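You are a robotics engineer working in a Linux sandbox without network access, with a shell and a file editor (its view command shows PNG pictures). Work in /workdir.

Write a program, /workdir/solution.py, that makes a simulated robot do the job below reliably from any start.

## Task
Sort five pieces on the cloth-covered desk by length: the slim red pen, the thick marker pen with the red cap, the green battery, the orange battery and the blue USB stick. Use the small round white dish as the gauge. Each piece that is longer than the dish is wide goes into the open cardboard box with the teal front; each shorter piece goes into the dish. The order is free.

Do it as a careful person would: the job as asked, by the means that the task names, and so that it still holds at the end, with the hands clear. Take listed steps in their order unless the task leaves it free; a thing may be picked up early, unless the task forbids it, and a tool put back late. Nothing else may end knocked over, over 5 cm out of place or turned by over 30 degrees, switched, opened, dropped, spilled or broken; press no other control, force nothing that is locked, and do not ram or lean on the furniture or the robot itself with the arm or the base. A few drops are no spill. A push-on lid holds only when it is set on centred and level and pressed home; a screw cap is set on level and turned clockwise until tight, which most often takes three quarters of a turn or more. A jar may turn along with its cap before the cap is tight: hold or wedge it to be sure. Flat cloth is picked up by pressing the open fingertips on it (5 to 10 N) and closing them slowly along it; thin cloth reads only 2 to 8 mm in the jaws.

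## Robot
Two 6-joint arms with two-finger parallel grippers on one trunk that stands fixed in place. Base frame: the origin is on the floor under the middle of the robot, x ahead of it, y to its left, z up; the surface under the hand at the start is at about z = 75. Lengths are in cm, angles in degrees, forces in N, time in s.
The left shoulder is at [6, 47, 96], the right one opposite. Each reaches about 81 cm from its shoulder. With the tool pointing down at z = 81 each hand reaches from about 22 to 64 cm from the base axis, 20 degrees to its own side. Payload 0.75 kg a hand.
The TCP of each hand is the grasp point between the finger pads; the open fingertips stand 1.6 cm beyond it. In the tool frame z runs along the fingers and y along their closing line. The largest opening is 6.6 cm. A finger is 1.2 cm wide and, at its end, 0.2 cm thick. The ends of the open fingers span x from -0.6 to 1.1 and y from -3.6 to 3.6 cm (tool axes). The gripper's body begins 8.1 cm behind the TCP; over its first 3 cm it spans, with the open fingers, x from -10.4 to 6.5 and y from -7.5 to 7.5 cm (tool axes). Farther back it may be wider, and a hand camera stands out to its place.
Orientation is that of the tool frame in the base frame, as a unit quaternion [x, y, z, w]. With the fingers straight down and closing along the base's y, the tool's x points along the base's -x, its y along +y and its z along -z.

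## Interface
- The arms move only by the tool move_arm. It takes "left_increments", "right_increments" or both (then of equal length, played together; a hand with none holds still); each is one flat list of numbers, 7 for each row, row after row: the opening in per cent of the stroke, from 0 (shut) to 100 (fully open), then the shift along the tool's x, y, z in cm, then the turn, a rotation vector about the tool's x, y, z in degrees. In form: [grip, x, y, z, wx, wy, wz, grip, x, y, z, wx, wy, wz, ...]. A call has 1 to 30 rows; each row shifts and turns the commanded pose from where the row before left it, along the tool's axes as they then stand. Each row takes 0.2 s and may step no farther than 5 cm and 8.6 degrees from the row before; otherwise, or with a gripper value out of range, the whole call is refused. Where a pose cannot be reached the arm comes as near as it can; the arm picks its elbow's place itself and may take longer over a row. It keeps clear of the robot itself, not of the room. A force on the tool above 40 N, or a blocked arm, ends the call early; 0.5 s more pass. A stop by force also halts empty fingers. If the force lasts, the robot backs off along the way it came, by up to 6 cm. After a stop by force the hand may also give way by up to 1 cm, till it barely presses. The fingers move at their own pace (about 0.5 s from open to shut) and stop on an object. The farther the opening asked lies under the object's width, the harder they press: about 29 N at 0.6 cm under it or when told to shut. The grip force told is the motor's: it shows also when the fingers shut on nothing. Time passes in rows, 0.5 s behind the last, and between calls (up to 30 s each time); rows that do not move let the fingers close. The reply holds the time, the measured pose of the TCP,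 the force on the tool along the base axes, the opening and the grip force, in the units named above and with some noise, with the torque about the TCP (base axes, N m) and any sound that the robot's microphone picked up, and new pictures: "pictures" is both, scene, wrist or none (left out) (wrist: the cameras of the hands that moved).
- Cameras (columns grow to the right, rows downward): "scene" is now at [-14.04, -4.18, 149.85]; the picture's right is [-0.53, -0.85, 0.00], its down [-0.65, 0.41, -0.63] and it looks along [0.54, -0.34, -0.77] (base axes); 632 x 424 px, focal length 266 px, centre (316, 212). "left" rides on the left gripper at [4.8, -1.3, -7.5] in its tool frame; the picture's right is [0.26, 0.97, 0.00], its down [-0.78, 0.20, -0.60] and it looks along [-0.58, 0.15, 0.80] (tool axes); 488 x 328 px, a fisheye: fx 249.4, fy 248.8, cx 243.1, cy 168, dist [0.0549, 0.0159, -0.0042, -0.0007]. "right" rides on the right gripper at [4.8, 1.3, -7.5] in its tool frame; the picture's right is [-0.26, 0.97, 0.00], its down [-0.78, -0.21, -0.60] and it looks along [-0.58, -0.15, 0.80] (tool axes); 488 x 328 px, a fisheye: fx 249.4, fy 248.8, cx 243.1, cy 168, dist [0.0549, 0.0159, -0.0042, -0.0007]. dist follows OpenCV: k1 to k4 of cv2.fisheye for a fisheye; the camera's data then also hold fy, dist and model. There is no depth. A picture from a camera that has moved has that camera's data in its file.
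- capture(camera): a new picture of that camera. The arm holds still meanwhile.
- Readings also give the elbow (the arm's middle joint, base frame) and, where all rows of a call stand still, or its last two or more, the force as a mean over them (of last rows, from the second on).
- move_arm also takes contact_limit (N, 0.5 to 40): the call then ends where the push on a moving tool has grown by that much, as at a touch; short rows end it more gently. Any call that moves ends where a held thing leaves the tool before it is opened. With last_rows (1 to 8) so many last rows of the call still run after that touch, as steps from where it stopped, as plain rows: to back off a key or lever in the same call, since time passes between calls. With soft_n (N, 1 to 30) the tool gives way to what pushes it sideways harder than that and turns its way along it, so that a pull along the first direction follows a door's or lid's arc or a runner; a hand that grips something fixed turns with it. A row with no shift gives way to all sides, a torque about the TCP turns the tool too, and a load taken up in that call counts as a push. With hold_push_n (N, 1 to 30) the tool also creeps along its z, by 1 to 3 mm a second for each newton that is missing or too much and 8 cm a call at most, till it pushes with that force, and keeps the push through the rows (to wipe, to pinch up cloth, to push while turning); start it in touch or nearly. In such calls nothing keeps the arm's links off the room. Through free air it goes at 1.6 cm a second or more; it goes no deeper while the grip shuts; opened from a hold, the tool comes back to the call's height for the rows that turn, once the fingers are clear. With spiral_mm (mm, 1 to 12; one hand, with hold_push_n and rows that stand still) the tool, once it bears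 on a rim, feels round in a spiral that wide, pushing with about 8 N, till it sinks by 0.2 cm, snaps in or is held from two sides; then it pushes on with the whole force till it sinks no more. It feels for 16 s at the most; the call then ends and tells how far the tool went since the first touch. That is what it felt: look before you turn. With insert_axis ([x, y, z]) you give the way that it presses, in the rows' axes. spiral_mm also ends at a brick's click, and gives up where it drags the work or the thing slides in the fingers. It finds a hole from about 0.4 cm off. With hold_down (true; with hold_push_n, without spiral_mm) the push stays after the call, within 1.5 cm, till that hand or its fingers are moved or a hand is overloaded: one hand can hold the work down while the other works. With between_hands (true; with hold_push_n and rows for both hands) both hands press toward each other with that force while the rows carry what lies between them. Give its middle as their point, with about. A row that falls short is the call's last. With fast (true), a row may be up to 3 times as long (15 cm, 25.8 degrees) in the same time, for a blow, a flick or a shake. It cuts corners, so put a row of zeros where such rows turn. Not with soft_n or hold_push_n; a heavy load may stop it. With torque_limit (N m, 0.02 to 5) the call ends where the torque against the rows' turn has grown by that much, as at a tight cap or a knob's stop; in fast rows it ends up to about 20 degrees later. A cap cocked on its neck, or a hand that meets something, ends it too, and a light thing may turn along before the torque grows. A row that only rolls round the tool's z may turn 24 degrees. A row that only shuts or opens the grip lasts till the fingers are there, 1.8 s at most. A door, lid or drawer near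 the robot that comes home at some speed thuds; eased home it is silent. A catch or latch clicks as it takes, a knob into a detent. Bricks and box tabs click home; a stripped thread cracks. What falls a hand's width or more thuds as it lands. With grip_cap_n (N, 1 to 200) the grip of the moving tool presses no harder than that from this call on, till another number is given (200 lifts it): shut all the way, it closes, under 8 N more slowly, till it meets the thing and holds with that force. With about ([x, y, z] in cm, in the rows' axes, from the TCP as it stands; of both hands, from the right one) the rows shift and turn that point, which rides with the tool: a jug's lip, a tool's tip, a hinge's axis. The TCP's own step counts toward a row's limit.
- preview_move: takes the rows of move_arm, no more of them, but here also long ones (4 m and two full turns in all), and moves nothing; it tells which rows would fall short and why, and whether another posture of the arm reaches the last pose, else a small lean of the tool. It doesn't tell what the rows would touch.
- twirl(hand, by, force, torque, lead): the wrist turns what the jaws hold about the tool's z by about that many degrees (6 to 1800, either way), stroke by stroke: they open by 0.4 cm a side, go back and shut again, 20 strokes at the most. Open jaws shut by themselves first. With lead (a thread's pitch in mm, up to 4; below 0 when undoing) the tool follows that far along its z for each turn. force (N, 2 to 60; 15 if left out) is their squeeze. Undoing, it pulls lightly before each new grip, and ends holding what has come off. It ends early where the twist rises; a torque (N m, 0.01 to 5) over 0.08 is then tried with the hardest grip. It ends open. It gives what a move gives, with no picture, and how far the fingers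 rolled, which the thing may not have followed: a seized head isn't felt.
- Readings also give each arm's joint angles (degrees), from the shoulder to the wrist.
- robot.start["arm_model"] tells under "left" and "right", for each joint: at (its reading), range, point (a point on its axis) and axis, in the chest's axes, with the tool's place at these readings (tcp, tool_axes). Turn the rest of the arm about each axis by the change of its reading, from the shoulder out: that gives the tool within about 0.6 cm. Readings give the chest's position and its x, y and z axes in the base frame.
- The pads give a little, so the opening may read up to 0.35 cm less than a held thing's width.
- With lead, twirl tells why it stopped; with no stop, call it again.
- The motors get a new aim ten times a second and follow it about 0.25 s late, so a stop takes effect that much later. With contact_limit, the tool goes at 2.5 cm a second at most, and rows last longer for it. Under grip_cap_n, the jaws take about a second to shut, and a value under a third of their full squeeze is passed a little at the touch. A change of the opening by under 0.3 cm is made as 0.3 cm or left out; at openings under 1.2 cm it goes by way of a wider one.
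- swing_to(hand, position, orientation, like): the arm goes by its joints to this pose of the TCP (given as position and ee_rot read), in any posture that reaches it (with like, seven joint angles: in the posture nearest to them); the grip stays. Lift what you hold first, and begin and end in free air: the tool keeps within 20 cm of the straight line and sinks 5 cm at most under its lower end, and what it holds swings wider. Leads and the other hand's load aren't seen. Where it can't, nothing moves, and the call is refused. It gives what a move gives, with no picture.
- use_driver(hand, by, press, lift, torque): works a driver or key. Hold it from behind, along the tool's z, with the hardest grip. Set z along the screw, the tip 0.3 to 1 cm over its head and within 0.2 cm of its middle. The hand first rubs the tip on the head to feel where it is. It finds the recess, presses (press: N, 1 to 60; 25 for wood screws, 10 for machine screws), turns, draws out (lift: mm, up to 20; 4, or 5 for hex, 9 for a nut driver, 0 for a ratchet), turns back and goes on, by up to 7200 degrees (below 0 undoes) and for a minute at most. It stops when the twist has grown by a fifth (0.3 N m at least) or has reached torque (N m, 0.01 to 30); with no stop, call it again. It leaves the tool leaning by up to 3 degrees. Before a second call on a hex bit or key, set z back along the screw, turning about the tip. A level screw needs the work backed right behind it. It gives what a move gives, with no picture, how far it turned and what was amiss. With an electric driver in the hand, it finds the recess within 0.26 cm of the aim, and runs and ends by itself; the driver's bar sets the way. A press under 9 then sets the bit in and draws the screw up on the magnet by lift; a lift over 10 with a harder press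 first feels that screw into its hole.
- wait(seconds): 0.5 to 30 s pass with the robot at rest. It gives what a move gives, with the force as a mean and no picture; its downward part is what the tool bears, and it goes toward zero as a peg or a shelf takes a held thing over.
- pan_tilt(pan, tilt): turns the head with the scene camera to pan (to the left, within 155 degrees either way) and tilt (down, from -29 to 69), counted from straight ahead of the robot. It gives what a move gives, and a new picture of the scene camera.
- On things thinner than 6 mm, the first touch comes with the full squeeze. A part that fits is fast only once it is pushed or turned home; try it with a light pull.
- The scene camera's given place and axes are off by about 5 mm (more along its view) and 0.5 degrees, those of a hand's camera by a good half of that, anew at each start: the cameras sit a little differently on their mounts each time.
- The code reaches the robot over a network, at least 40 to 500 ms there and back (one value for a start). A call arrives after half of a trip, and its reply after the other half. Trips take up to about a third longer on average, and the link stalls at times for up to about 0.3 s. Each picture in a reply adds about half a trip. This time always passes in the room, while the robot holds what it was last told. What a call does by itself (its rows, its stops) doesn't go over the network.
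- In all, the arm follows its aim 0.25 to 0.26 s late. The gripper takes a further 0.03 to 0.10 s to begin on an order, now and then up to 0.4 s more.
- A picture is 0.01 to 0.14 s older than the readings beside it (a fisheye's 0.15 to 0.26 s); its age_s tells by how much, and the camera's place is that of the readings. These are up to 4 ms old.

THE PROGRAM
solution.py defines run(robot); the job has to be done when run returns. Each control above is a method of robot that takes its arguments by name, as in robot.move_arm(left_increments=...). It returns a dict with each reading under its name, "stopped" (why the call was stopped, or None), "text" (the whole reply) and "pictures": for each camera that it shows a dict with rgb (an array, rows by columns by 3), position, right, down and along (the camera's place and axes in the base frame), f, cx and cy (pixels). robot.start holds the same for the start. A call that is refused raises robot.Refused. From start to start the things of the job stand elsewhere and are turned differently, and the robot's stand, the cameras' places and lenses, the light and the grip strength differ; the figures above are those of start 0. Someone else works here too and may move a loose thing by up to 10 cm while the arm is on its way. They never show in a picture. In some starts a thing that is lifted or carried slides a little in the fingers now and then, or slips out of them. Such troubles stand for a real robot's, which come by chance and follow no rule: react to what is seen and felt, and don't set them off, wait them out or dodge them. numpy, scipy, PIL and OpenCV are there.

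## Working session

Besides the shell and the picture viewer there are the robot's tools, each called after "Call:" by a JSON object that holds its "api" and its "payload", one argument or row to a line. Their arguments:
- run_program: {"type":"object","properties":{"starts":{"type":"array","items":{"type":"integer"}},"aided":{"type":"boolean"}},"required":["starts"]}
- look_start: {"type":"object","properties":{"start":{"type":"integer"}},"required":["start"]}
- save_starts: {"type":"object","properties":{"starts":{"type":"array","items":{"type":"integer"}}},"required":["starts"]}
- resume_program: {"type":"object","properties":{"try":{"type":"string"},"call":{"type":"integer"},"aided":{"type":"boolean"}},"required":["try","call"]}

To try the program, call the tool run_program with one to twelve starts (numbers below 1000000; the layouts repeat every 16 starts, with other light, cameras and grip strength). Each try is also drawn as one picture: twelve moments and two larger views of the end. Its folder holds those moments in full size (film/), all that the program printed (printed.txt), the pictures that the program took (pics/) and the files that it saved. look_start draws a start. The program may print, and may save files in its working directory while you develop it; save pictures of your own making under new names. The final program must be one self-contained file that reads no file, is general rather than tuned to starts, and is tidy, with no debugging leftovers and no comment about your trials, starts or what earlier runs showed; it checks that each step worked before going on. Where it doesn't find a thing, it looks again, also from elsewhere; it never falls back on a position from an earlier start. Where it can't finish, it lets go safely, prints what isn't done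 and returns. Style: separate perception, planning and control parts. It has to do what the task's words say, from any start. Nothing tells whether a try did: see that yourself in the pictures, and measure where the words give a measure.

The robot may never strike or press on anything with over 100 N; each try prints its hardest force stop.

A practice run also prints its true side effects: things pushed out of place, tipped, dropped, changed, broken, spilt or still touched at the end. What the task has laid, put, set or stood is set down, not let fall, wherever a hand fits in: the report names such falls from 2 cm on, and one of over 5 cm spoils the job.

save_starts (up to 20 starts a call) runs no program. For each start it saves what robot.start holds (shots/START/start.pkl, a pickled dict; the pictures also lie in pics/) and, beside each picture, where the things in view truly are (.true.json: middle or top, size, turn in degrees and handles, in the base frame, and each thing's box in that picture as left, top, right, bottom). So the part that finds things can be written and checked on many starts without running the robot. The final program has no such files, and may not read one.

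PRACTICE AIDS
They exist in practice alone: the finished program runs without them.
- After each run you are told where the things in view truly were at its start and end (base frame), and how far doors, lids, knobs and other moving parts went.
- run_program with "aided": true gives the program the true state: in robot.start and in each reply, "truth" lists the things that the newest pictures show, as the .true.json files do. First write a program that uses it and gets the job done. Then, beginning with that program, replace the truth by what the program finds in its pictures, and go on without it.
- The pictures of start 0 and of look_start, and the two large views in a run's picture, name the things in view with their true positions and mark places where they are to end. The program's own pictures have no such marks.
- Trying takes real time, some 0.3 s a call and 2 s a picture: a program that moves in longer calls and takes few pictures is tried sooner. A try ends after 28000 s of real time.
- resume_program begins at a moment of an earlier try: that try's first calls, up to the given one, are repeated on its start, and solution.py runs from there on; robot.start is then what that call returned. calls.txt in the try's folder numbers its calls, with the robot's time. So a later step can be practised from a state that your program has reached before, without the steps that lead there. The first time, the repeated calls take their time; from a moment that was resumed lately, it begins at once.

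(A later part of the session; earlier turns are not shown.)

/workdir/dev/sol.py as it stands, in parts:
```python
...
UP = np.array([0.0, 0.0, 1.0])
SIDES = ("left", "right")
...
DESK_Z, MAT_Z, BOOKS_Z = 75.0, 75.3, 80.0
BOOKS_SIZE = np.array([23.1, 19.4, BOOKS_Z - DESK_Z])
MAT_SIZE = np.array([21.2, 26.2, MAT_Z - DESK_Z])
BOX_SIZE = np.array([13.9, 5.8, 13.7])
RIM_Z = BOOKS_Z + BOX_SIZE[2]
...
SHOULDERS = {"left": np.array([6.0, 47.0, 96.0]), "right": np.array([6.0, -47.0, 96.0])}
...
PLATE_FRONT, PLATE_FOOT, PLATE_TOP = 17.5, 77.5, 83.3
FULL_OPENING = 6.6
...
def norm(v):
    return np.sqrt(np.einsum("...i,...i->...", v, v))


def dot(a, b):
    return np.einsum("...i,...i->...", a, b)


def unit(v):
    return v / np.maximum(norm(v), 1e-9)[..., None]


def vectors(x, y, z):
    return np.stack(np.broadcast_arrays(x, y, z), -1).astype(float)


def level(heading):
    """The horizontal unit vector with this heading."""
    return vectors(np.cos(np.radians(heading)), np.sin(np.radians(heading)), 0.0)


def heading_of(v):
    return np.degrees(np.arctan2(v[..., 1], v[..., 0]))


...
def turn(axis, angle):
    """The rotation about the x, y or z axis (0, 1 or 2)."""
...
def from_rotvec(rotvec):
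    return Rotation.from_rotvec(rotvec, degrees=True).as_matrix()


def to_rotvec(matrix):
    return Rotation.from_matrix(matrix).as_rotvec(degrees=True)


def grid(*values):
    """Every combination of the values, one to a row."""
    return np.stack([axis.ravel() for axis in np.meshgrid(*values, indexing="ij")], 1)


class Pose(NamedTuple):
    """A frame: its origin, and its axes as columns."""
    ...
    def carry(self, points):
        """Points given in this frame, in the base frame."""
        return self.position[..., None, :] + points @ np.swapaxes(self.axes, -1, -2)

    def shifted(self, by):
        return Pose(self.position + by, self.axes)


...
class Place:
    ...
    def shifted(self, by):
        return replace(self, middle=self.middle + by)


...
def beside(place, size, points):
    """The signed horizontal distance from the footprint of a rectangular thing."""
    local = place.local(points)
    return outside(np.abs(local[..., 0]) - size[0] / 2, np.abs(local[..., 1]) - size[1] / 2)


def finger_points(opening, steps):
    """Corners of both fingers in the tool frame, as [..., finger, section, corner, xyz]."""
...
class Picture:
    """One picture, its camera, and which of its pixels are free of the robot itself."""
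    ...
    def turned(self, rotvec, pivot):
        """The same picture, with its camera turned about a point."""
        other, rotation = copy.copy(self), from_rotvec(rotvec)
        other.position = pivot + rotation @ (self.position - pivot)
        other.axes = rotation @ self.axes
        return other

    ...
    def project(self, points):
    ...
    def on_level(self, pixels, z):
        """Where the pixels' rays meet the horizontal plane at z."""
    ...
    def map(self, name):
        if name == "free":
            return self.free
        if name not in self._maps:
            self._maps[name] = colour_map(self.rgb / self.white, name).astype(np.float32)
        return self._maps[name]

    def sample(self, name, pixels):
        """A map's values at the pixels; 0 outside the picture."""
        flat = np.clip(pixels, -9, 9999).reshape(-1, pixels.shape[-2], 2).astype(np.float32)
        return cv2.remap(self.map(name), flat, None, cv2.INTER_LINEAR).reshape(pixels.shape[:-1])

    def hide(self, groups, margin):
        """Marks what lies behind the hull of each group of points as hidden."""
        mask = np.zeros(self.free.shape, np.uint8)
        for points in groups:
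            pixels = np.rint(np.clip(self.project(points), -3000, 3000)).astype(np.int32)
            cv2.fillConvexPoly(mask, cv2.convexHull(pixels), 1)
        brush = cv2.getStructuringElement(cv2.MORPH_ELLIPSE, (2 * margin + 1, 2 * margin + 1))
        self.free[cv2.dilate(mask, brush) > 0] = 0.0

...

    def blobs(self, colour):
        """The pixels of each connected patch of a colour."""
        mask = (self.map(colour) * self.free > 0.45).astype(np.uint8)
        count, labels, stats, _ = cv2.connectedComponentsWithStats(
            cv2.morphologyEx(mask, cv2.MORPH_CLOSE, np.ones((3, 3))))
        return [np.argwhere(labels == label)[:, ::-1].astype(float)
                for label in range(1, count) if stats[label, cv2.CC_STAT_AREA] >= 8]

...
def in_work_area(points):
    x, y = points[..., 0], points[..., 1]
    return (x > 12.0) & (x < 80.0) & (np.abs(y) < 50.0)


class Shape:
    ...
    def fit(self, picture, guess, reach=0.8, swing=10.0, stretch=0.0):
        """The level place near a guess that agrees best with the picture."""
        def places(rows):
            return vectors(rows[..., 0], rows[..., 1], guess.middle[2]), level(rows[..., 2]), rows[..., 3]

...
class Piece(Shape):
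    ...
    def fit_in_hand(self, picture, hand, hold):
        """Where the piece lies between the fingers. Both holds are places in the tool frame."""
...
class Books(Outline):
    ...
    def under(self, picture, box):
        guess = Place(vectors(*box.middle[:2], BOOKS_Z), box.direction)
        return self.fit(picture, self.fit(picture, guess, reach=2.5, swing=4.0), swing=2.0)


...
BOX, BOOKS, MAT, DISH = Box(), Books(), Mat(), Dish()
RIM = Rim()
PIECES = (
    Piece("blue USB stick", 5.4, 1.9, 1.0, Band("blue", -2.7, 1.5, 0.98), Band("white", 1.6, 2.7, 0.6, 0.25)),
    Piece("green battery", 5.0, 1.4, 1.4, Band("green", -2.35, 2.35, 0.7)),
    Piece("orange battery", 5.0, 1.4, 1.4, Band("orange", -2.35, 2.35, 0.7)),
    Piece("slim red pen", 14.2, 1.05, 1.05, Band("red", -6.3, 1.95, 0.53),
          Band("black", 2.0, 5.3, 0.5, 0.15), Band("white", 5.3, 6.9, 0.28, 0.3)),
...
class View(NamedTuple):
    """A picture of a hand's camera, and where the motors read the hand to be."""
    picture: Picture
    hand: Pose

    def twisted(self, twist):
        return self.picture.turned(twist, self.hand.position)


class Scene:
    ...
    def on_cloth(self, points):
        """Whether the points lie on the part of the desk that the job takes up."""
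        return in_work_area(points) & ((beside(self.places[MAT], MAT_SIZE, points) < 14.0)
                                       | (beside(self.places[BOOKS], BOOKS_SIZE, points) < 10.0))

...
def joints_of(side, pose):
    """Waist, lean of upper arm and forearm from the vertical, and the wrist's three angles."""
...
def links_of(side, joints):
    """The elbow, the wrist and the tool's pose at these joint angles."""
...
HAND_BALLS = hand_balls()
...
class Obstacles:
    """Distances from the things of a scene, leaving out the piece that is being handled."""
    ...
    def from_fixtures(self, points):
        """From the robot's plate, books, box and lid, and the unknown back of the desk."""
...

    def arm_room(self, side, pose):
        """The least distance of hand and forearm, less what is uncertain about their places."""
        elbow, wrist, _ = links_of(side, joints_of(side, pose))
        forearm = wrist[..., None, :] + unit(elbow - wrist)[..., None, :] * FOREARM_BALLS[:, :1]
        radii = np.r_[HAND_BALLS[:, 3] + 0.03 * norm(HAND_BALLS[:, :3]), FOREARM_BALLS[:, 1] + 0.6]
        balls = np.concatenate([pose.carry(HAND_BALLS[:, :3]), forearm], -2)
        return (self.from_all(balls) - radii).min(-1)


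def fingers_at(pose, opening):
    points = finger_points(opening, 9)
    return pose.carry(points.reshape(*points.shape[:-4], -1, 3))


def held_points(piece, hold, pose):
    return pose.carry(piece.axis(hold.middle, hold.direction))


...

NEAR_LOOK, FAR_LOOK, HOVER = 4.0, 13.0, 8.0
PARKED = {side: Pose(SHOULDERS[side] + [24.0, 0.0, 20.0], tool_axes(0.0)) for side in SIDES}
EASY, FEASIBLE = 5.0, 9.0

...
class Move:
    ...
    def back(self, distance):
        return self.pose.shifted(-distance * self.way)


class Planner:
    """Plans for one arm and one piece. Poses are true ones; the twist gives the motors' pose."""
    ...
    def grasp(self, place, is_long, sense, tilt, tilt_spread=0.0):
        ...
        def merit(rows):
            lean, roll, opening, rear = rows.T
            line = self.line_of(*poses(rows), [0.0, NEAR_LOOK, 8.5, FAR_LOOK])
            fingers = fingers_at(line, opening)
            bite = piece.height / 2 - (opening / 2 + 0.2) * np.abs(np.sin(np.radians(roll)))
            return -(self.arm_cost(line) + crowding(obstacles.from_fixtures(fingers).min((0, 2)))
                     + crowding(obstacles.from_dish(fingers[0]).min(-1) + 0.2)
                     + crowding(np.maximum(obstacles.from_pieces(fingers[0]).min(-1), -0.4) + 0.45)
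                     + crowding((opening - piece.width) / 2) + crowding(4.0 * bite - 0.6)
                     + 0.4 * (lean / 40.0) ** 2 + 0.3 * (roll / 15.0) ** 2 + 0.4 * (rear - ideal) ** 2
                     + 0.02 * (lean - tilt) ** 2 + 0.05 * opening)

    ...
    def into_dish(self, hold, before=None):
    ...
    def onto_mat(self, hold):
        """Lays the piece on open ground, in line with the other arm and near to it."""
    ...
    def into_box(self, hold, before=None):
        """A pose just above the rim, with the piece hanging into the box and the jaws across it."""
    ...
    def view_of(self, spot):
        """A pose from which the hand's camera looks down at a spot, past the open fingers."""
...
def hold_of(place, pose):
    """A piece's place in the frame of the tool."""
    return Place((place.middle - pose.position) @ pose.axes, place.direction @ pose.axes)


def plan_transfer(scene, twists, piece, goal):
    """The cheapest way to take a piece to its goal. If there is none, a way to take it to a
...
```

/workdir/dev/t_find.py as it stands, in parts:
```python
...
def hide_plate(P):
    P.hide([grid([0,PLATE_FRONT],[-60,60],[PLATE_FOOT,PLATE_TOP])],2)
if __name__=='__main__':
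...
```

```bash
cd /workdir; cat > src/d_scene.py <<'E'
# ======================================================================================
# Perception: the scene
# ======================================================================================

class View(NamedTuple):
    """A picture of a hand's camera, and where the motors read the hand to be."""
    picture: Picture
    hand: Pose

    def twisted(self, twist):
        return self.picture.turned(twist, self.hand.position)


class Scene:
    """Where the things are, and how long they were measured to be. shift is what has to be added
    to the head camera's given place; by_head holds the things last seen by that camera."""

    def __init__(self):
        self.places, self.lengths, self.by_head = {}, {}, set()
        self.shift, self.shift_doubt = np.zeros(3), 1.2

    def knows_layout(self):
        return all(shape in self.places for shape in (BOX, BOOKS, MAT, DISH))

    def note(self, shape, place, by_head=False):
        if place is not None:
            self.places[shape] = place
            (self.by_head.add if by_head else self.by_head.discard)(shape)
        return place

    def forget(self, shape):
        self.places.pop(shape, None)
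        self.by_head.discard(shape)

    def with_moved(self, shapes, by):
        other = copy.copy(self)
        other.places = {shape: place.shifted(by) if shape in shapes else place
                        for shape, place in self.places.items()}
        return other

    def on_cloth(self, points):
        """Whether the points lie on the part of the desk that the job takes up."""
        return in_work_area(points) & ((beside(self.places[MAT], MAT_SIZE, points) < 14.0)
                                       | (beside(self.places[BOOKS], BOOKS_SIZE, points) < 10.0))

    def in_dish(self, piece):
        place = self.places.get(piece)
        return place is not None and norm((place.middle - self.places[DISH].middle)[:2]) < 0.38 * DISH.length

    def find(self, shape, picture, near=None, within=np.inf):
        """Looks for the dish or a piece outside the box, and measures it if it is new."""
        box, (x, y, z) = self.places[BOX], BOX_SIZE / 2
        frame = Pose(box.middle, turn(2, heading_of(box.direction)))
        picture = picture.without([frame.carry(grid([-x, x], [-y, y], [-2 * z + 2.0, 0.0])),
                                   frame.carry(grid([-x, x], [-y, -3 * y], 0.5))], 0)
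        place = shape.find(picture, self.places[BOOKS], near or self.places.get(shape), within, self.on_cloth)
        if place is not None and shape not in self.lengths:
            self.lengths[shape] = shape.length * shape.fit(picture, place, 0.3, 3.0, stretch=0.08).scale
        return place

    def survey(self, picture, pieces):
        """Takes in a picture of the head camera and returns the pieces that it shows. What it
        doesn't show keeps its last place."""
        box = self.note(BOX, BOX.find(picture, near=self.places.get(BOX)), True)
        if box is not None and MAT not in self.places:
            books = self.note(BOOKS, BOOKS.under(picture, box), True)
            self.note(MAT, MAT.find(picture, books), True)
        if MAT not in self.places:
            return []
        self.note(DISH, self.find(DISH, picture), True)
        return [piece for piece in pieces if self.note(piece, self.find(piece, picture), True)]


class Registration:
    """Estimates two errors of the robot's senses from things that several pictures show: the
    twist of a hand against its readings, and the shift of the head camera."""

    def __init__(self, scene, twist):
        self.scene, self.twist, self.tracks = scene, twist, {}
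        self.expected = np.r_[twist, scene.shift[:2], 0.0]
        self.doubts = np.r_[3.0, 3.0, 3.0, scene.shift_doubt, scene.shift_doubt, 0.5]

    def add(self, view, places):
        """Takes in the places that a view gave under the twist so far. Moves the scene by the
        change of the shift, and returns the new twist."""
        picture, scene = view.twisted(self.twist), self.scene
        for shape, place in places.items():
            if place is not None:
                self.tracks.setdefault(shape, []).append((view, picture.project(place.middle), place.middle))
        x = least_squares(self._misfits, self.expected).x
        change = vectors(x[3], x[4], 0.0) - scene.shift
        scene.places, scene.shift = scene.with_moved(scene.by_head, change).places, scene.shift + change
        if any(len(track) > 2 and shape in scene.by_head for shape, track in self.tracks.items()):
            scene.shift_doubt = 0.3
        self.twist = x[:3]
        return self.twist

    def _misfits(self, x):
        rows, scene = [(x - self.expected) / self.doubts], self.scene
        for shape, track in self.tracks.items():
            spots = [(view.twisted(x[:3]).on_level(pixel, middle[2] + x[5])[:2],
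                      0.012 * norm(middle - view.picture.position)) for view, pixel, middle in track]
            if shape in scene.by_head:
                spots.append(((scene.places[shape].middle - scene.shift)[:2] + x[3:5], 0.4))
            rows += [np.arcsinh((a - b) / np.hypot(doubt_a, doubt_b))
                     for (a, doubt_a), (b, doubt_b) in itertools.combinations(spots, 2)]
        return np.concatenate(rows)


def coloured_area(picture, colour, points, cell):
    """How many square cm of a colour are seen over a grid of points."""
    pixels = picture.project(points)
    return float((picture.sample(colour, pixels) * picture.sample("free", pixels)).sum()) * cell ** 2


def shows_in_dish(picture, piece, dish):
    offsets, band = grid(np.arange(-5.0, 5.0, 0.2), np.arange(-5.0, 5.0, 0.2), -1.0), piece.bands[0]
    area = coloured_area(picture, band.colour, dish.middle + offsets[norm(offsets[:, :2]) < 4.8], 0.2)
    return area > 0.6 * band.radius * (band.end - band.start)


def shows_in_box(picture, piece, box):
    x, y = BOX_SIZE[:2] / 2
    frame = Pose(box.middle, turn(2, heading_of(box.direction)))
    points = frame.carry(grid(np.arange(-x, x, 0.15), np.arange(-y, y, 0.15), 0.0))
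    return coloured_area(picture, piece.bands[0].colour, points, 0.15) > 0.4


E
python3 - <<'E'
p='/workdir/src/b_picture.py'; s=open(p).read()
a=s.index('    def hide(self'); b=s.index('    def blobs(')
s=s[:a]+'''    def without(self, groups, margin, only=True):
        """The same picture with the hull of each group of points marked as hidden."""
        mask = np.zeros(self.free.shape, np.uint8)
        for points in groups:
            pixels = np.rint(np.clip(self.project(points), -3000, 3000)).astype(np.int32)
            cv2.fillConvexPoly(mask, cv2.convexHull(pixels), 1)
        brush = cv2.getStructuringElement(cv2.MORPH_ELLIPSE, (2 * margin + 1, 2 * margin + 1))
        other = copy.copy(self)
        other.free = self.free * ~((cv2.dilate(mask, brush) > 0) & only)
        return other

    def without_fingers(self, hand, opening):
        """Hides the hand's own fingers: the dark grey pixels near where they have to be."""
        fingers = hand.carry(finger_points(opening, 12).reshape(-1, 3)).reshape(2, -1, 4, 3)
        dark = (self.rgb.max(-1) < 105) & (np.ptp(self.rgb, axis=-1) < 26)
        dark = cv2.morphologyEx(dark.astype(np.uint8), cv2.MORPH_OPEN, np.ones((3, 3)))
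        return self.without([finger[i:i + 2].reshape(-1, 3) for finger in fingers for i in range(11)],
                            12, only=cv2.dilate(dark, np.ones((3, 3))) > 0)

'''+s[b:]
open(p,'w').write(s)
p='/workdir/src/e_model.py'; s=open(p).read()
s=s.replace('''def held_points(''','''def robot_hulls(side, pose, opening):
    """Groups of points whose hulls cover the plate and one arm."""
    elbow, wrist, _ = links_of(side, joints_of(side, pose))
    around = np.vstack([np.eye(3), -np.eye(3)])
    hand = pose.carry(HAND_BALLS[:, :3])[:, None] + around * HAND_BALLS[:, 3, None, None]
    return [grid([0.0, PLATE_FRONT], [-60.0, 60.0], [PLATE_FOOT, PLATE_TOP]), hand.reshape(-1, 3),
            fingers_at(pose, opening), np.vstack([wrist + 4.5 * around, elbow + 4.0 * around]),
            np.vstack([SHOULDERS[side] + 5.0 * around, elbow + 4.0 * around])]


def held_points(''')
open(p,'w').write(s)
p='/workdir/src/f_plan.py'; s=open(p).read()
s=s.replace('''NEAR_LOOK, FAR_LOOK, HOVER = 4.0, 13.0, 8.0''','''LOOKS = (13.0, 8.0, 3.8)
HOVER = 8.0''').replace("[0.0, NEAR_LOOK, 8.5, FAR_LOOK]","[0.0, *LOOKS]").replace("EASY, FEASIBLE = 5.0, 9.0","FEASIBLE = 9.0")
open(p,'w').write(s)
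p='/workdir/dev/t_find.py'; s=open(p).read()
s=s.replace("    P.hide([grid([0,PLATE_FRONT],[-60,60],[PLATE_FOOT,PLATE_TOP])],2)","    P.free=P.without([grid([0,PLATE_FRONT],[-60,60],[PLATE_FOOT,PLATE_TOP])],2).free")
open(p,'w').write(s)
E
sed -i 's/FAR_LOOK/LOOKS[0]/g' dev/t_plan.py
cat > src/g_control.py <<'E'
# ======================================================================================
# Control
# ======================================================================================

class Setback(Exception):
    """A step didn't go as planned."""


class Link:
    """The robot, and its newest readings."""

    def __init__(self, robot):
        self.robot, self.readings = robot, dict(robot.start)

    def call(self, name, **arguments):
        try:
            reply = getattr(self.robot, name)(**arguments)
        except self.robot.Refused as refusal:
            raise Setback(f"the robot refused {name}: {refusal}") from refusal
        self.readings.update(reply)
        return reply


class Arm:
    """One arm. aim is the pose that its motors were last told; the soft joints trail it.
    twist is the rotation from the hand's read orientation to its true one."""

    def __init__(self, link, side):
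        self.link, self.side, self.twist = link, side, np.zeros(3)
        self.aim, self.opening = self.reading(), self.width()

    def reading(self):
        readings = self.link.readings
        return Pose(np.array(readings[f"{self.side}_position"], float),
                    Rotation.from_quat(readings[f"{self.side}_ee_rot"]).as_matrix())

    def pose(self):
        position, axes = self.reading()
        return Pose(position, from_rotvec(self.twist) @ axes)

    def width(self):
        return float(self.link.readings[f"{self.side}_width"])

    def holds(self, piece):
        return self.opening == 0.0 and 0.5 * piece.height < self.width() < piece.width + 0.7

    def steer(self, aims, **options):
        """Leads the aim through some poses, in rows that the robot accepts."""
        rows, grip = [], float(np.clip(100.0 * self.opening / FULL_OPENING, 0.0, 100.0))
        for aim in aims:
            shift, rotvec = aim.position - self.aim.position, to_rotvec(self.aim.axes.T @ aim.axes)
            count = int(max(norm(shift) / 2.8, norm(rotvec) / 7.5)) + 1
            for index in range(count):
                axes = self.aim.axes @ from_rotvec(rotvec * index / count)
                rows.append([grip, *(shift @ axes / count), *(rotvec / count)])
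            self.aim = aim
        for first in range(0, len(rows), 30):
            increments = {f"{self.side}_increments": np.ravel(rows[first:first + 30]).tolist()}
            reply = self.link.call("move_arm", **increments, **options)
            if reply["stopped"]:
                self.aim = self.reading()
                raise Setback(f"the {self.side} arm was stopped: {reply['stopped']}")
        if not is_near(self.aim, self.reading(), 4.5, 10.0):
            self.aim = self.reading()
            raise Setback(f"the {self.side} arm didn't follow")
        return reply

    def follow(self, poses):
        untwist = from_rotvec(-self.twist)
        self.steer([Pose(position, untwist @ axes) for position, axes in zip(*poses)])

    def nudge(self, shift, rotvec=(0.0, 0.0, 0.0)):
        self.steer([Pose(self.aim.position + shift, from_rotvec(rotvec) @ self.aim.axes)])

    def error(self, target):
        pose = self.pose()
        return target.position - pose.position, to_rotvec(target.axes @ pose.axes.T)

    def reach(self, target, tolerance, stride=5.0):
        """Goes straight to a pose by the readings, which takes out the joints' lag."""
        for _ in range(int(norm(self.error(target)[0]) / stride) + 6):
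            shift, rotvec = self.error(target)
            if norm(shift) < tolerance and norm(rotvec) < 6.0 * tolerance:
                return
            self.nudge(shift * min(0.85, stride / max(norm(shift), 1e-6)), 0.7 * rotvec)
        if not is_near(self.pose(), target, tolerance + 0.7, 5.0):
            raise Setback(f"the {self.side} arm didn't get to its place")

    def touch_down(self, move):
        """Goes along a move's way in small steps till the fingertips stall on the ground, then
        takes the push off them. Returns how far above the move's pose they are."""
        def height():
            return self.pose().position[2] - move.pose.position[2]

        lost, moving = 0.0, False
        for _ in range(30):
            before = height()
            step = np.clip(before - 1.0, 0.3, 1.0)
            shift, rotvec = self.error(move.back(before / -move.way[2]))
            self.nudge(0.6 * shift + move.way * step / -move.way[2], 0.4 * rotvec * (before > 1.0))
            gone = before - height()
            moving |= gone > 0.5 * step
            lost = lost + step - gone if gone < 0.6 * step else 0.0
            if lost > (0.4 if moving else 3.0) or height() < -1.2:
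                break
        self.nudge(-move.way * min(lost + 0.1, 0.8))
        return height()

    def set_opening(self, opening):
        if opening != self.opening:
            self.opening = opening
            self.steer([self.aim] * 2)

    def look(self):
        data = self.steer([self.aim], pictures="wrist")["pictures"][self.side]
        return View(Picture(data).without_fingers(self.reading(), self.width()), self.reading())


class Head:
    def __init__(self, link, arms):
        self.link, self.arms = link, arms

    def look(self, shift, direction=None):
        """A picture with the robot's own parts hidden, after turning to a pan and tilt if given."""
        if direction is None:
            reply = self.link.call("capture", camera="scene")
        else:
            reply = self.link.call("pan_tilt", pan=direction[0], tilt=direction[1])
        hulls = [hull for arm in self.arms for hull in robot_hulls(arm.side, arm.pose(), arm.width())]
        return Picture(reply["pictures"]["scene"], shift).without(hulls, 2)


def is_near(one, other, distance, angle):
    return norm(one.position - other.position) < distance and norm(to_rotvec(one.axes.T @ other.axes)) < angle


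E
cat > src/h_job.py <<'E'
# ======================================================================================
# The job
# ======================================================================================

class BoxSight(NamedTuple):
    """Where a hand saw the box, less where the head camera did, and the hand's twist then."""
    offset: np.ndarray
    twist: np.ndarray


class Job:
    TRIES = 7
    HEAD_DIRECTIONS = ((-3.0, 52.0), (-25.0, 50.0), (20.0, 50.0), (-10.0, 40.0))

    def __init__(self, robot):
        self.link, self.scene = Link(robot), Scene()
        self.arms = {side: Arm(self.link, side) for side in SIDES}
        self.head = Head(self.link, list(self.arms.values()))
        self.sorted = set()
        self.tries = dict.fromkeys(PIECES, 0)

    def run(self):
        try:
            self.find_layout()
            while self.sort_next() or self.review():
                pass
        except Setback as setback:
            print(f"Had to stop: {setback}.")
        for piece in PIECES:
            print(f"{piece.name}: {'sorted' if piece in self.sorted else 'NOT sorted'}")

    # ---- The course of the job ----

    def find_layout(self):
        for arm in self.arms.values():
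            arm.set_opening(FULL_OPENING)
            arm.steer([PARKED[arm.side]])
        for direction in self.HEAD_DIRECTIONS:
            self.scene.survey(self.head.look(self.scene.shift, direction), PIECES)
            if self.scene.knows_layout():
                return
        raise Setback("the box, the mat and the dish weren't all found")

    def sort_next(self):
        """Has one try at a piece that isn't sorted. Returns whether there was one to try."""
        pending = [piece for piece in PIECES if piece not in self.sorted and self.tries[piece] < self.TRIES]
        if not pending:
            return False
        piece = min(pending, key=lambda piece: self.tries[piece] // 3)
        self.tries[piece] += 1
        try:
            self.sort(piece)
        except Setback as setback:
            print(f"{piece.name}: {setback}.")
            self.recover(piece)
        return True

    def review(self):
        """With the hands clear, checks that no piece lies where it shouldn't. Returns whether
        there is more to do."""
        for arm in self.arms.values():
            self.park(arm)
        shown = self.scene.survey(self.head.look(self.scene.shift), PIECES)
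        strays = {piece for piece in shown if self.goal_of(piece) is BOX or not self.scene.in_dish(piece)}
        self.sorted -= strays
        return any(self.tries[piece] < self.TRIES for piece in strays)

    def goal_of(self, piece):
        return BOX if self.scene.lengths[piece] > self.scene.lengths[DISH] else DISH

    def sort(self, piece):
        self.locate(piece)
        goal = self.goal_of(piece)
        if goal is DISH and self.scene.in_dish(piece):
            self.sorted.add(piece)
            return
        print(f"{piece.name}: {self.scene.lengths[piece]:.1f} cm long, the dish is "
              f"{self.scene.lengths[DISH]:.1f} cm wide, so it goes into the {goal.name}.")
        transfer = plan_transfer(self.scene, {side: arm.twist for side, arm in self.arms.items()}, piece, goal)
        if transfer is None:
            raise Setback("no hand can get at it")
        arm = self.take_turn(transfer.side)
        sight = self.sight_box(arm, transfer.release) if transfer.goal is BOX else None
        hold = self.pick(arm, piece, *self.approach(arm, piece, transfer.grasp))
        if transfer.goal is BOX:
            self.put_in_box(arm, piece, hold, transfer.release, sight)
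        elif transfer.goal is DISH:
            self.put_in_dish(arm, piece, hold)
        else:
            self.put_on_mat(arm, piece, hold)

    def recover(self, piece):
        """Gets the hands empty and off the desk after a setback."""
        for arm in self.arms.values():
            try:
                if arm.pose().position[2] < DESK_Z + 12.0:
                    arm.nudge(8.0 * UP)
                if arm.holds(piece):
                    self.put_on_mat(arm, piece, self.held)
            except Setback as setback:
                print(f"{piece.name}: {setback}.")
            arm.set_opening(FULL_OPENING)

    # ---- Finding ----

    def survey(self, leave_out=None):
        """Looks with the head camera at all that can be seen from outside the box."""
        pieces = [piece for piece in PIECES if piece is not leave_out
                  and (piece not in self.sorted or piece in self.scene.places)]
        return self.scene.survey(self.head.look(self.scene.shift), pieces)

    def locate(self, piece):
        self.survey()
        if piece not in self.scene.places:
            for arm in self.arms.values():
                self.park(arm)
            self.survey()
        if piece not in self.scene.places and not self.search(piece):
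            self.tries[piece] += 2
            raise Setback("it can't be found")

    def search(self, piece):
        """Looks the desk over with the hands' cameras, first where the head camera can't see."""
        scene, picture = self.scene, self.head.look(self.scene.shift)
        obstacles = Obstacles(scene)
        spots = grid(np.arange(16.0, 75.0, 3.0), np.arange(-48.0, 48.0, 3.0), MAT_Z + 0.7)
        spots = spots[scene.on_cloth(spots) & (spots[:, 0] > PLATE_FRONT) & (spots[:, 0] < obstacles.back)]
        spots[beside(obstacles.books, BOOKS_SIZE, spots) < 0.0, 2] = BOOKS_Z + 0.7
        spots = spots[obstacles.from_fixtures(spots) > 0.5]
        middle = (obstacles.mat.middle + obstacles.books.middle) / 2
        spots = spots[np.argsort(norm(spots - middle) + spots[:, 0] + 100.0 * obstacles.in_sight(picture, spots))]
        for _ in range(16):
            if not len(spots):
                break
            side, move = min(((side, self.planner(arm).view_of(spots[0])) for side, arm in self.arms.items()),
                             key=lambda option: option[1].cost)
            done = norm(spots - spots[0]) < 5.0
            if move.cost < FEASIBLE:
                arm = self.take_turn(side)
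                self.travel(arm, move.pose)
                picture = arm.look().twisted(arm.twist)
                if scene.note(piece, scene.find(piece, picture)):
                    return True
                done |= obstacles.in_sight(picture, spots) & (norm(spots - spots[0]) < 16.0)
            spots = spots[~done]
        return False

    # ---- Getting about ----

    def planner(self, arm, piece=None, scene=None):
        return Planner(scene or self.scene, arm.side, arm.twist, piece)

    def travel(self, arm, target, piece=None, hold=None):
        if hold is None:
            arm.set_opening(FULL_OPENING)
        path = self.planner(arm, piece).path(arm.pose(), target, arm.width(), hold)
        if path is None:
            raise Setback(f"there is no clear way for the {arm.side} arm")
        arm.follow(path)

    def park(self, arm):
        if not is_near(arm.pose(), PARKED[arm.side], 5.0, 15.0):
            self.travel(arm, PARKED[arm.side])

    def take_turn(self, side):
        """Only one arm is over the desk at a time."""
        self.park(self.arms[SIDES[side == "left"]])
        return self.arms[side]

    # ---- Picking ----

    def approach(self, arm, piece, grasp):
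        """Comes down on a piece in stages, looking at it each time. Returns its place and the grasp."""
        scene, place = self.scene, self.scene.places[piece]
        is_long, (sense, tilt) = self.goal_of(piece) is BOX, grasp.numbers
        self.travel(arm, grasp.back(LOOKS[0]))
        registration = Registration(scene, arm.twist)
        for distance, leeway in zip(LOOKS, (4.0, 2.5, 2.0)):
            if distance == LOOKS[-1]:
                arm.set_opening(grasp.opening)
            arm.reach(grasp.back(distance), 0.08 * distance + 0.1)
            view = arm.look()
            picture = view.twisted(arm.twist)
            seen = scene.find(piece, picture, near=place)
            if seen is None:
                scene.forget(piece)
                raise Setback("it isn't where it was")
            alignment = dot(seen.direction, place.direction)
            if norm(seen.middle - place.middle) > leeway or abs(alignment) < 0.9:
                scene.note(piece, seen)
                raise Setback("it lies elsewhere than was thought")
            others = {shape: scene.find(shape, picture, within=4.0) for shape in (DISH, *PIECES)
                      if shape in scene.places and shape is not piece and shape not in self.sorted}
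            pixel = picture.project(seen.middle)
            arm.twist = registration.add(view, {piece: seen, **others})
            picture = view.twisted(arm.twist)
            place = piece.fit(picture, replace(seen, middle=picture.on_level(pixel, seen.middle[2])), 0.2, 3.0)
            sense *= np.sign(alignment)
            grasp = self.planner(arm, piece).grasp(place, is_long, sense, tilt, tilt_spread=4.0)
        scene.note(piece, place)
        if grasp.cost > FEASIBLE + 2.0:
            raise Setback("there is no room for the fingers")
        return place, grasp

    def pick(self, arm, piece, place, grasp):
        """Grasps and lifts a piece. Returns its place in the tool frame."""
        arm.set_opening(grasp.opening)
        arm.reach(grasp.back(LOOKS[-1] - 0.8), 0.3)
        if arm.touch_down(grasp) > 1.2:
            raise Setback("the fingers met something above the ground")
        self.held = hold_of(place, grasp.pose)
        arm.set_opening(0.0)
        if not arm.holds(piece):
            arm.set_opening(grasp.opening)
            raise Setback("the fingers didn't shut on it")
        self.scene.forget(piece)
        arm.nudge(-(LOOKS[0] + 1.0) * grasp.way)
        return self.check_hold(arm, piece, self.held)[0]

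    def check_hold(self, arm, piece, hold):
        """Checks that the piece is still held. Returns how it lies there now, and the view."""
        view = arm.look()
        if not arm.holds(piece):
            raise Setback("it slipped out of the fingers")
        seen = piece.fit_in_hand(view.picture, view.hand, hold)
        self.held = seen if seen.quality > 0.35 else hold
        return self.held, view

    # ---- Placing ----

    def let_go(self, arm, piece, release, distance):
        """Comes in along the release's way, opens the fingers and goes back."""
        arm.reach(release.back(distance), 0.5)
        arm.reach(release.pose, 0.2, stride=2.0)
        if not arm.holds(piece):
            raise Setback("it slipped out of the fingers")
        arm.set_opening(release.opening)
        arm.nudge(-(HOVER + 1.0) * release.way)
        arm.set_opening(FULL_OPENING)

    def put_on_mat(self, arm, piece, hold):
        release = self.planner(arm, piece).onto_mat(hold)
        self.travel(arm, release.back(HOVER), piece, hold)
        self.let_go(arm, piece, release, HOVER)
        self.scene.note(piece, self.scene.find(piece, arm.look().twisted(arm.twist)))

    def put_in_dish(self, arm, piece, hold):
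        scene, release = self.scene, None
        local = scene
        for _ in range(4):
            release = self.planner(arm, piece, local).into_dish(hold, release)
            if release.cost > FEASIBLE:
                release = self.planner(arm, piece, local).into_dish(hold)
            if release.cost > FEASIBLE:
                raise Setback("this hand can't lay it into the dish")
            if local is not scene and is_near(arm.pose(), release.back(HOVER), 4.0, 15.0):
                break
            self.travel(arm, release.back(HOVER), piece, hold)
            self.survey(leave_out=piece)
            hold, view = self.check_hold(arm, piece, hold)
            dish = scene.find(DISH, view.twisted(arm.twist)) or scene.places[DISH]
            local = scene.with_moved([DISH, *filter(scene.in_dish, PIECES)], dish.middle - scene.places[DISH].middle)
        else:
            raise Setback("the dish wasn't found under the hand")
        self.let_go(arm, piece, release, HOVER)
        picture = arm.look().twisted(arm.twist)
        scene.note(piece, scene.find(piece, picture))
        if not shows_in_dish(picture, piece, local.places[DISH]):
            raise Setback("it isn't seen in the dish")
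        self.sorted.add(piece)

    def look_into_box(self, arm, release):
        """Looks down at the rim with the open hand, in the posture of a release."""
        box = self.scene.places[BOX]
        front = level(heading_of(box.direction) + 90.0)
        target = release.pose.shifted(6.0 * UP + 3.0 * front - 4.0 * unit(release.pose.axes[:, 2] * [1, 1, 0]))
        self.travel(arm, target)
        arm.reach(target, 1.0)
        picture = arm.look().twisted(arm.twist)
        return picture, RIM.around(picture, box)

    def sight_box(self, arm, release):
        """A held piece hides the box from the hand's camera, so the hand looks at it beforehand."""
        _, rim = self.look_into_box(arm, release)
        self.survey()
        if rim is None or norm(rim.middle - self.scene.places[BOX].middle) > 4.0:
            raise Setback("the box's rim wasn't found under the hand")
        return BoxSight(rim.middle - self.scene.places[BOX].middle + self.scene.shift, arm.twist)

    def put_in_box(self, arm, piece, hold, release, sight):
        scene, arm.twist = self.scene, sight.twist
        for attempt in range(4):
            planner = self.planner(arm, piece, scene.with_moved([BOX], sight.offset - scene.shift))
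            release = planner.into_box(hold, release)
            if release.cost > FEASIBLE:
                raise Setback("this hand can't lower it into the box")
            rise = RIM_Z + 3.5 - held_points(piece, hold, release.pose)[:, 2].min()
            if attempt > 0 and is_near(arm.pose(), release.back(rise), 3.0, 10.0):
                break
            self.travel(arm, release.back(rise), piece, hold)
            self.survey(leave_out=piece)
            hold, _ = self.check_hold(arm, piece, hold)
        else:
            raise Setback("it doesn't hang still over the box")
        self.let_go(arm, piece, release, rise)
        self.sorted.add(piece)
        picture, rim = self.look_into_box(arm, release)
        if scene.note(piece, scene.find(piece, picture)) or not shows_in_box(picture, piece, rim or scene.places[BOX]):
            self.sorted.remove(piece)
            raise Setback("it isn't seen in the box")


def run(robot):
    Job(robot).run()
E
python3 - <<'E'
p='/workdir/src/e_model.py'; s=open(p).read()
s=s.replace('''    def arm_room(''','''    def in_sight(self, picture, spots):
        """Whether a camera sees the spots, each with some of the ground around it."""
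        around = spots[:, None] + 2.0 * level(np.arange(0.0, 360.0, 60.0))
        lines = spots[:, None] + np.arange(1.0, 30.0)[:, None] * unit(picture.position - spots)[:, None]
        return ((picture.sample("free", picture.project(around)).mean(-1) > 0.9)
                & (self.from_fixtures(lines).min(-1) > 0.5))

    def arm_room(''')
open(p,'w').write(s)
E
cat > dev/hook.py <<'E'


# ---- development hook ----
import pickle as _pk, time as _t, traceback as _tb
_LOG=[]; _F=open('trace.txt','w'); np.set_printoptions(precision=2,suppress=True,linewidth=220)
def _p(*a): print(*a,file=_F,flush=True)
def _short(v):
    if isinstance(v,Place): return 'P(%s d%s q%.2f)'%(v.middle,v.direction,v.quality)
    if isinstance(v,Move): return 'M(%s o%.1f c%.1f n%s)'%(v.pose.position,v.opening,v.cost,v.numbers)
    if isinstance(v,Shape): return v.name
    if isinstance(v,Arm): return v.side
    if isinstance(v,Pose): return str(v.position) if v.position.ndim==1 else 'path%d/%.0f'%(len(v.position),v.position[:,2].max())
    if isinstance(v,(View,Picture)): return ''
    if isinstance(v,(tuple,list)): return '('+','.join(map(_short,v))+')'
    if isinstance(v,dict): return str({_short(k):_short(x) for k,x in v.items()})
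    if isinstance(v,float): return '%.2f'%v
    return str(v)
def _wrap(c,n,args=1,enter=False):
    f=getattr(c,n)
    def g(self,*a,**k):
        if enter: _p('>>',len(_LOG),n,*map(_short,a[:args]))
        r=f(self,*a,**k)
        if not enter: _p('  ',len(_LOG),n,*map(_short,a[:args]),'->',_short(r))
        return r
    setattr(c,n,g)
for _n in('sort','recover','search','review','approach','pick','put_in_dish','put_in_box','put_on_mat','let_go','sight_box'): _wrap(Job,_n,0 if _n=='review' else 2,True)
_wrap(Job,'look_into_box',0); _wrap(Job,'sight_box',0); _wrap(Registration,'add',2); _wrap(Piece,'fit_in_hand',0); _wrap(Arm,'touch_down',0); _wrap(Planner,'path',0); _wrap(Job,'approach',0); _wrap(Job,'let_go',4)
_call=Link.call; _JOB=[]
def _c(self,name,**k):
    r=_call(self,name,**k); J=_JOB[0]
    st=dict(places={s.name:(p.middle,p.direction,p.quality) for s,p in J.scene.places.items()},shift=J.scene.shift,twist={s:a.twist for s,a in J.arms.items()},aim={s:tuple(a.aim) for s,a in J.arms.items()})
    q=dict(r)
    if q.get('pictures'): q['pictures']={c:dict(d,rgb=cv2.imencode('.png',d['rgb'])[1]) for c,d in q['pictures'].items()}
    _LOG.append((name,k,q,st))
    if r.get('stopped') or 'heard' in r.get('text',''): _p('!!',len(_LOG),r.get('stopped'),[l for l in r['text'].split('\n') if 'heard' in l])
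    return r
Link.call=_c
def run(robot):
    J=Job(robot); _JOB.append(J); t=_t.process_time()
    try: J.run()
    except Exception: print(_tb.format_exc()[-900:])
    _p('cpu',_t.process_time()-t,'calls',len(_LOG),'shift',J.scene.shift)
    _pk.dump(_LOG,open('log.pkl','wb'))
E
cat > dev/build.sh <<'E'
cd /workdir
cat src/[a-z]_*.py > dev/sol.py
if [ "$1" = final ]; then cp dev/sol.py solution.py; else cat dev/sol.py dev/hook.py > solution.py; fi
E
sh dev/build.sh; python3 -c "
import sys; sys.path.insert(0,'dev'); import sol"
```

```text
(no output)
```

Call:
{"api": "run_program", "payload": {
  "starts": [12],
  "aided": true
}}

```text
start 12: the program ran to its end; ended at 945 s after 581 calls; force stops 0; side effects: none; picture: runs/007_start12/film.png
truly, at the start (base frame, cm): pen middle [30.5, 0.2, 75.8], turned 14.0 degrees; software box middle [40.7, -21.1, 86.8], turned -90.0 degrees; marker pen middle [26.2, -18.1, 75.9], turned 71.0 degrees; rechargeable battery middle [45.0, 9.0, 76.0], turned -90.0 degrees; trinket dish middle [55.0, 0.0, 76.2], turned -90.0 degrees; rechargeable battery middle [42.2, -2.1, 76.0], turned -163.0 degrees; usb stick middle [37.0, 7.5, 75.8], turned 0.0 degrees; software box lid middle [46.5, -21.2, 94.2], turned to 170.0 degrees (shut 0.0, open 170.0); handbook cover middle [41.1, -22.0, 79.9], turned to -0.0 degrees (shut 0.0, open 175.0); handbook middle [41.0, -22.0, 78.7], turned -91.0 degrees; mouse mat middle [36.3, 3.2, 75.1], turned -90.0 degrees; course book middle [41.0, -22.1, 76.2], turned -91.0 degrees; keypad enter key middle [39.5, 24.7, 75.9], slid to -0.0 (shut 0.0, open 0.2); keypad dot key middle [38.4, 26.5, 75.9], slid to -0.0 (shut 0.0, open 0.2); keypad plus key middle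 [42.3, 24.8, 76.2], slid to -0.0 (shut 0.0, open 0.2); keypad three key middle [40.3, 26.6, 76.0], slid to -0.0 (shut 0.0, open 0.2)
truly, at the end (base frame, cm): pen middle [30.8, 0.4, 75.8], turned 15.0 degrees; software box middle [40.7, -21.1, 86.8], turned -90.0 degrees; marker pen middle [41.0, -19.1, 86.3], turned -89.0 degrees; rechargeable battery middle [51.8, 1.1, 77.4], turned -151.0 degrees; trinket dish middle [52.9, 1.8, 76.2], turned -79.0 degrees; rechargeable battery middle [53.8, 3.4, 76.5], turned 146.0 degrees; usb stick middle [53.2, 1.3, 76.3], turned 39.0 degrees; software box lid middle [46.5, -21.1, 94.2], turned to 170.0 degrees (shut 0.0, open 170.0); second alt key middle [37.4, 45.7, 75.9], slid to -0.0 (shut 0.0, open 0.2); comma key middle [39.2, 47.4, 76.0], slid to -0.0 (shut 0.0, open 0.2); m key middle [39.1, 49.3, 76.0], slid to -0.0 (shut 0.0, open 0.2); menu key middle [37.6, 43.1, 75.9], slid to -0.0 (shut 0.0, open 0.2); space bar middle [37.0, 52.9, 75.9], slid to -0.0 (shut 0.0, open 0.2); dot key middle [39.3, 45.5, 76.0], slid to -0.0 (shut 0.0, open 0.2); n key middle [39.0, 51.2, 76.0], slid to -0.0 (shut 0.0, open 0.2); slash key middle [39.4, 43.6, 76.0], slid to -0.0 (shut 0.0, open 0.2)
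truly, parts that move: software box lid turns from 0 (shut) to 170 (open) degrees: 170 at the start, 170 to 170 on the way, 170 at the end; handbook cover turns from 0 (shut) to 175 (open) degrees: -0 at the start, -0 to -0 on the way, -0 at the end; keypad enter key slides from 0 (shut) to 2 (open) mm: -0 at the start, -0 to -0 on the way, -0 at the end; keypad dot key slides from 0 (shut) to 2 (open) mm: -0 at the start, -0 to -0 on the way, -0 at the end; keypad plus key slides from 0 (shut) to 2 (open) mm: -0 at the start, -0 to -0 on the way, -0 at the end; keypad three key slides from 0 (shut) to 2 (open) mm: -0 at the start, -0 to -0 on the way, -0 at the end; second alt key slides from 0 (shut) to 2 (open) mm: -0 at the start, -0 to -0 on the way, -0 at the end; comma key slides from 0 (shut) to 2 (open) mm: -0 at the start, -0 to -0 on the way, -0 at the end
im red pen: the box's rim wasn't found under the hand.
slim red pen: 14.9 cm long, the dish is 10.8 cm wide, so it goes into the box.
slim red pen: it lies elsewhere than was thought.
slim red pen: 14.9 cm long, the dish is 10.8 cm wide, so it goes into the box.
slim red pen: it lies elsewhere than was thought.
blue USB stick: 5.4 cm long, the dish is 10.8 cm wide, so it goes into the dish.
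blue USB stick: the fingers met something above the ground.
blue USB stick: 5.4 cm long, the dish is 10.8 cm wide, so it goes into the dish.
blue USB stick: the fingers didn't shut on it.
green battery: 4.9 cm long, the dish is 10.8 cm wide, so it goes into the dish.
orange battery: 4.8 cm long, the dish is 10.8 cm wide, so it goes into the dish.
orange battery: the fingers didn't shut on it.
orange battery: 4.8 cm long, the dish is 10.8 cm wide, so it goes into the dish.
orange battery: the fingers didn't shut on it.
blue USB stick: 5.4 cm long, the dish is 10.8 cm wide, so it goes into the dish.
blue USB stick: the fingers didn't shut on it.
blue USB stick: 5.4 cm long, the dish is 10.8 cm wide, so it goes into the dish.
blue USB stick: it lies elsewhere than was thought.
blue USB stick: 5.4 cm long, the dish is 10.8 cm wide, so it goes into the dish.
blue USB stick: the fingers met something above the ground.
orange battery: 4.8 cm long, the dish is 10.8 cm wide, so it goes into the dish.
orange battery: there is no room for the fingers.
orange battery: 4.8 cm long, the dish is 10.8 cm wide, so it goes into the dish.
orange battery: the left arm was stopped: stopped in row 4 (left hand): the held thing left the tool; the commanded pose is now the measured one.
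orange battery: 4.8 cm long, the dish is 10.8 cm wide, so it goes into the dish.
orange battery: the fingers didn't shut on it.
blue USB stick: 5.4 cm long, the dish is 10.8 cm wide, so it goes into the dish.
blue USB stick: the fingers didn't shut on it.
orange battery: 4.8 cm long, the dish is 10.8 cm wide, so it goes into the dish.
orange battery: the left arm was stopped: stopped in row 4 (left hand): the held thing left the tool; the commanded pose is now the measured one.
green battery: 4.9 cm long, the dish is 10.8 cm wide, so it goes into the dish.
green battery: this hand can't lay it into the dish.
green battery: 4.9 cm long, the dish is 10.8 cm wide, so it goes into the dish.
blue USB stick: NOT sorted
green battery: sorted
orange battery: NOT sorted
slim red pen: NOT sorted
thick marker pen: sorted
```

```bash
cd /workdir; head -75 runs/007_start12/trace.txt | cut -c1-260; tail -1 runs/007_start12/trace.txt
```

```text
>> 3 sort blue USB stick
>> 4 approach left blue USB stick
   4 path -> path22/114
   6 add  {'blue USB stick': 'P([37.48  8.33 75.8 ] d[0.02 1.   0.  ] q0.94)', 'dish': 'P([55.72  0.94 77.4 ] d[ 0.98 -0.18  0.  ] q0.86)', 'green battery': 'P([45.54  9.88 76.  ] d[0. 1. 0.] q0.99)', 'orange battery': 'P([42.78 -1.26 76.  ] d[0.97 0.25 0.  ] 
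   9 add  {'blue USB stick': 'P([37.    8.16 75.8 ] d[0.01 1.   0.  ] q0.94)', 'dish': 'P([54.26  1.02 77.4 ] d[1.   0.02 0.  ] q0.69)', 'green battery': 'P([44.91  9.71 76.  ] d[-0.02 -1.    0.  ] q1.00)', 'orange battery': 'P([42.13 -1.25 76.  ] d[-0.95 -0.3
   13 add  {'blue USB stick': 'P([37.08  8.05 75.8 ] d[-0.03  1.    0.  ] q0.94)', 'dish': 'P([54.56  0.82 77.4 ] d[ 0.99 -0.12  0.  ] q0.68)', 'green battery': 'P([45.15  9.57 76.  ] d[-0.05 -1.    0.  ] q1.00)', 'orange battery': 'P([42.37 -1.65 76.  ] d[-0.
   13 approach -> (P([37.11  8.05 75.8 ] d[-0.03  1.    0.  ] q0.94),M([37.14  7.18 77.05] o4.6 c0.5 n[-1.  -0.2]))
>> 13 pick left blue USB stick
   25 touch_down -> -0.31
   28 fit_in_hand -> P([ 0.5  -0.03  1.14] d[ 1.   -0.03  0.08] q0.54)
>> 28 put_in_dish left blue USB stick
   28 path -> path9/88
   31 fit_in_hand -> P([0.44 0.19 1.05] d[ 1.   -0.01  0.07] q0.88)
>> 31 let_go left blue USB stick
   40 let_go left blue USB stick M([53.81  0.76 78.5 ] o3.0 c2.0 n[-47.28  24.04   0.    -0.59   0.47   1.46]) 8.00 -> None
>> 41 sort green battery
>> 42 approach left green battery
   42 path -> path13/90
   45 add  {'green battery': 'P([46.12  9.45 76.  ] d[0. 1. 0.] q1.00)', 'dish': 'P([54.36  1.24 77.4 ] d[ 0.92 -0.4   0.  ] q0.98)', 'orange battery': 'P([43.3  -1.66 76.  ] d[0.94 0.34 0.  ] q0.95)', 'slim red pen': 'None', 'thick marker pen': 'None'} -> [-0
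   48 add  {'green battery': 'P([46.17  9.34 76.  ] d[-0.01 -1.    0.  ] q1.00)', 'dish': 'P([54.37  1.03 77.4 ] d[ 0.92 -0.39  0.  ] q0.94)', 'orange battery': 'P([43.29 -1.83 76.  ] d[0.96 0.27 0.  ] q0.98)', 'slim red pen': 'None', 'thick marker pen': 'None
   52 add  {'green battery': 'P([46.18  9.35 76.  ] d[0.02 1.   0.  ] q1.00)', 'dish': 'P([54.4   1.13 77.4 ] d[ 0.88 -0.47  0.  ] q0.67)', 'orange battery': 'P([43.45 -1.91 76.  ] d[0.92 0.4  0.  ] q0.98)', 'slim red pen': 'None', 'thick marker pen': 'None'} 
   52 approach -> (P([46.2   9.38 76.  ] d[0.03 1.   0.  ] q1.00),M([46.21  9.43 77.22] o4.4 c0.4 n[-1.   14.76]))
>> 52 pick left green battery
   62 touch_down -> -0.31
   65 fit_in_hand -> P([0.27 0.13 1.2 ] d[ 0.97 -0.02 -0.24] q0.85)
>> 65 put_in_dish left green battery
   65 path -> path12/88
   68 fit_in_hand -> P([0.2  0.15 1.24] d[ 0.98 -0.   -0.19] q0.88)
>> 68 let_go left green battery
   77 let_go left green battery M([52.35  0.08 78.71] o2.5 c1.7 n[-59.27  23.29   7.6   -1.89  -0.38   1.42]) 8.00 -> None
>> 78 sort orange battery
>> 79 approach left orange battery
   79 path -> path21/90
   81 add  {'orange battery': 'P([43.35 -2.68 76.  ] d[-0.97 -0.25  0.  ] q0.99)', 'dish': 'P([54.45  0.25 77.4 ] d[ 0.45 -0.89  0.  ] q0.78)', 'slim red pen': 'None', 'thick marker pen': 'None'} -> [ 1.12  1.48 -0.52]
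   84 add  {'orange battery': 'P([43.09 -2.3  76.  ] d[-0.96 -0.28  0.  ] q1.00)', 'dish': 'P([53.91  0.4  77.4 ] d[-0.07 -1.    0.  ] q0.69)', 'slim red pen': 'None', 'thick marker pen': 'None'} -> [ 0.72  1.74 -0.01]
   88 add  {'orange battery': 'P([43.1  -2.46 76.  ] d[-0.96 -0.3   0.  ] q1.00)', 'dish': 'None', 'slim red pen': 'None', 'thick marker pen': 'None'} -> [ 0.06  1.6  -0.01]
   88 approach -> (P([43.12 -2.53 76.  ] d[-0.96 -0.29  0.  ] q1.00),M([42.88 -2.43 77.45] o3.9 c0.9 n[-1.   15.43]))
>> 88 pick left orange battery
   99 touch_down -> -0.24
   102 fit_in_hand -> P([0.05 0.1  1.48] d[ 0.96  0.01 -0.27] q0.96)
>> 102 put_in_dish left orange battery
   102 path -> path22/88
   105 fit_in_hand -> P([0.15 0.02 1.42] d[ 0.96  0.04 -0.29] q0.93)
>> 105 let_go left orange battery
   115 let_go left orange battery M([55.54  2.55 79.07] o2.5 c1.9 n[-49.53  24.26   3.69   1.67   1.47   1.62]) 8.00 -> None
>> 116 sort slim red pen
   117 path -> path26/116
>> 118 sight_box right M([ 40.32 -20.31  97.48] o3.0 c1.1 n[179.96 -74.37  -0.11   3.78])
   118 path -> path18/115
   120 look_into_box -> (,P([ 42.07 -20.65  93.7 ] d[0.02 1.   0.  ] q0.86))
   121 sight_box -> ([ 3.64 -0.63  0.  ],[0. 0. 0.])
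>> 121 approach right slim red pen
   121 path -> path21/112
>> 123 recover slim red pen
>> 123 sort slim red pen
>> 124 sight_box right M([ 35.13 -20.    97.48] o3.0 c1.1 n[179.96 -74.37  -0.11   3.78])
   124 path -> path23/112
   126 look_into_box -> (,None)
>> 127 recover slim red pen
>> 127 sort slim red pen
>> 128 sight_box right M([ 40.24 -20.46  97.48] o3.0 c1.1 n[179.96 -74.37  -0.11   3.78])
   128 path -> path4/104
   130 look_into_box -> (,P([ 42.13 -20.62  93.7 ] d[0.02 1.   0.  ] q0.88))
   131 sight_box -> ([ 3.7  -0.59  0.  ],[0. 0. 0.])
>> 131 approach right slim red pen
   131 path -> path20/106
>> 133 recover slim red pen
>> 133 sort thick marker pen
>> 134 sight_box right M([ 35.41 -19.73  97.39] o3.6 c1.2 n[179.98 -73.82  -0.05   3.69])
   134 path -> path23/112
   136 look_into_box -> (,None)
>> 137 recover thick marker pen
>> 137 sort thick marker pen
>> 138 sight_box right M([ 40.25 -20.12  97.44] o3.6 c1.3 n[179.99 -74.08  -0.03   3.74])
   138 path -> path3/104
cpu 59.429995122 calls 581 shift [ 1.81 -0.7   0.  ]
```

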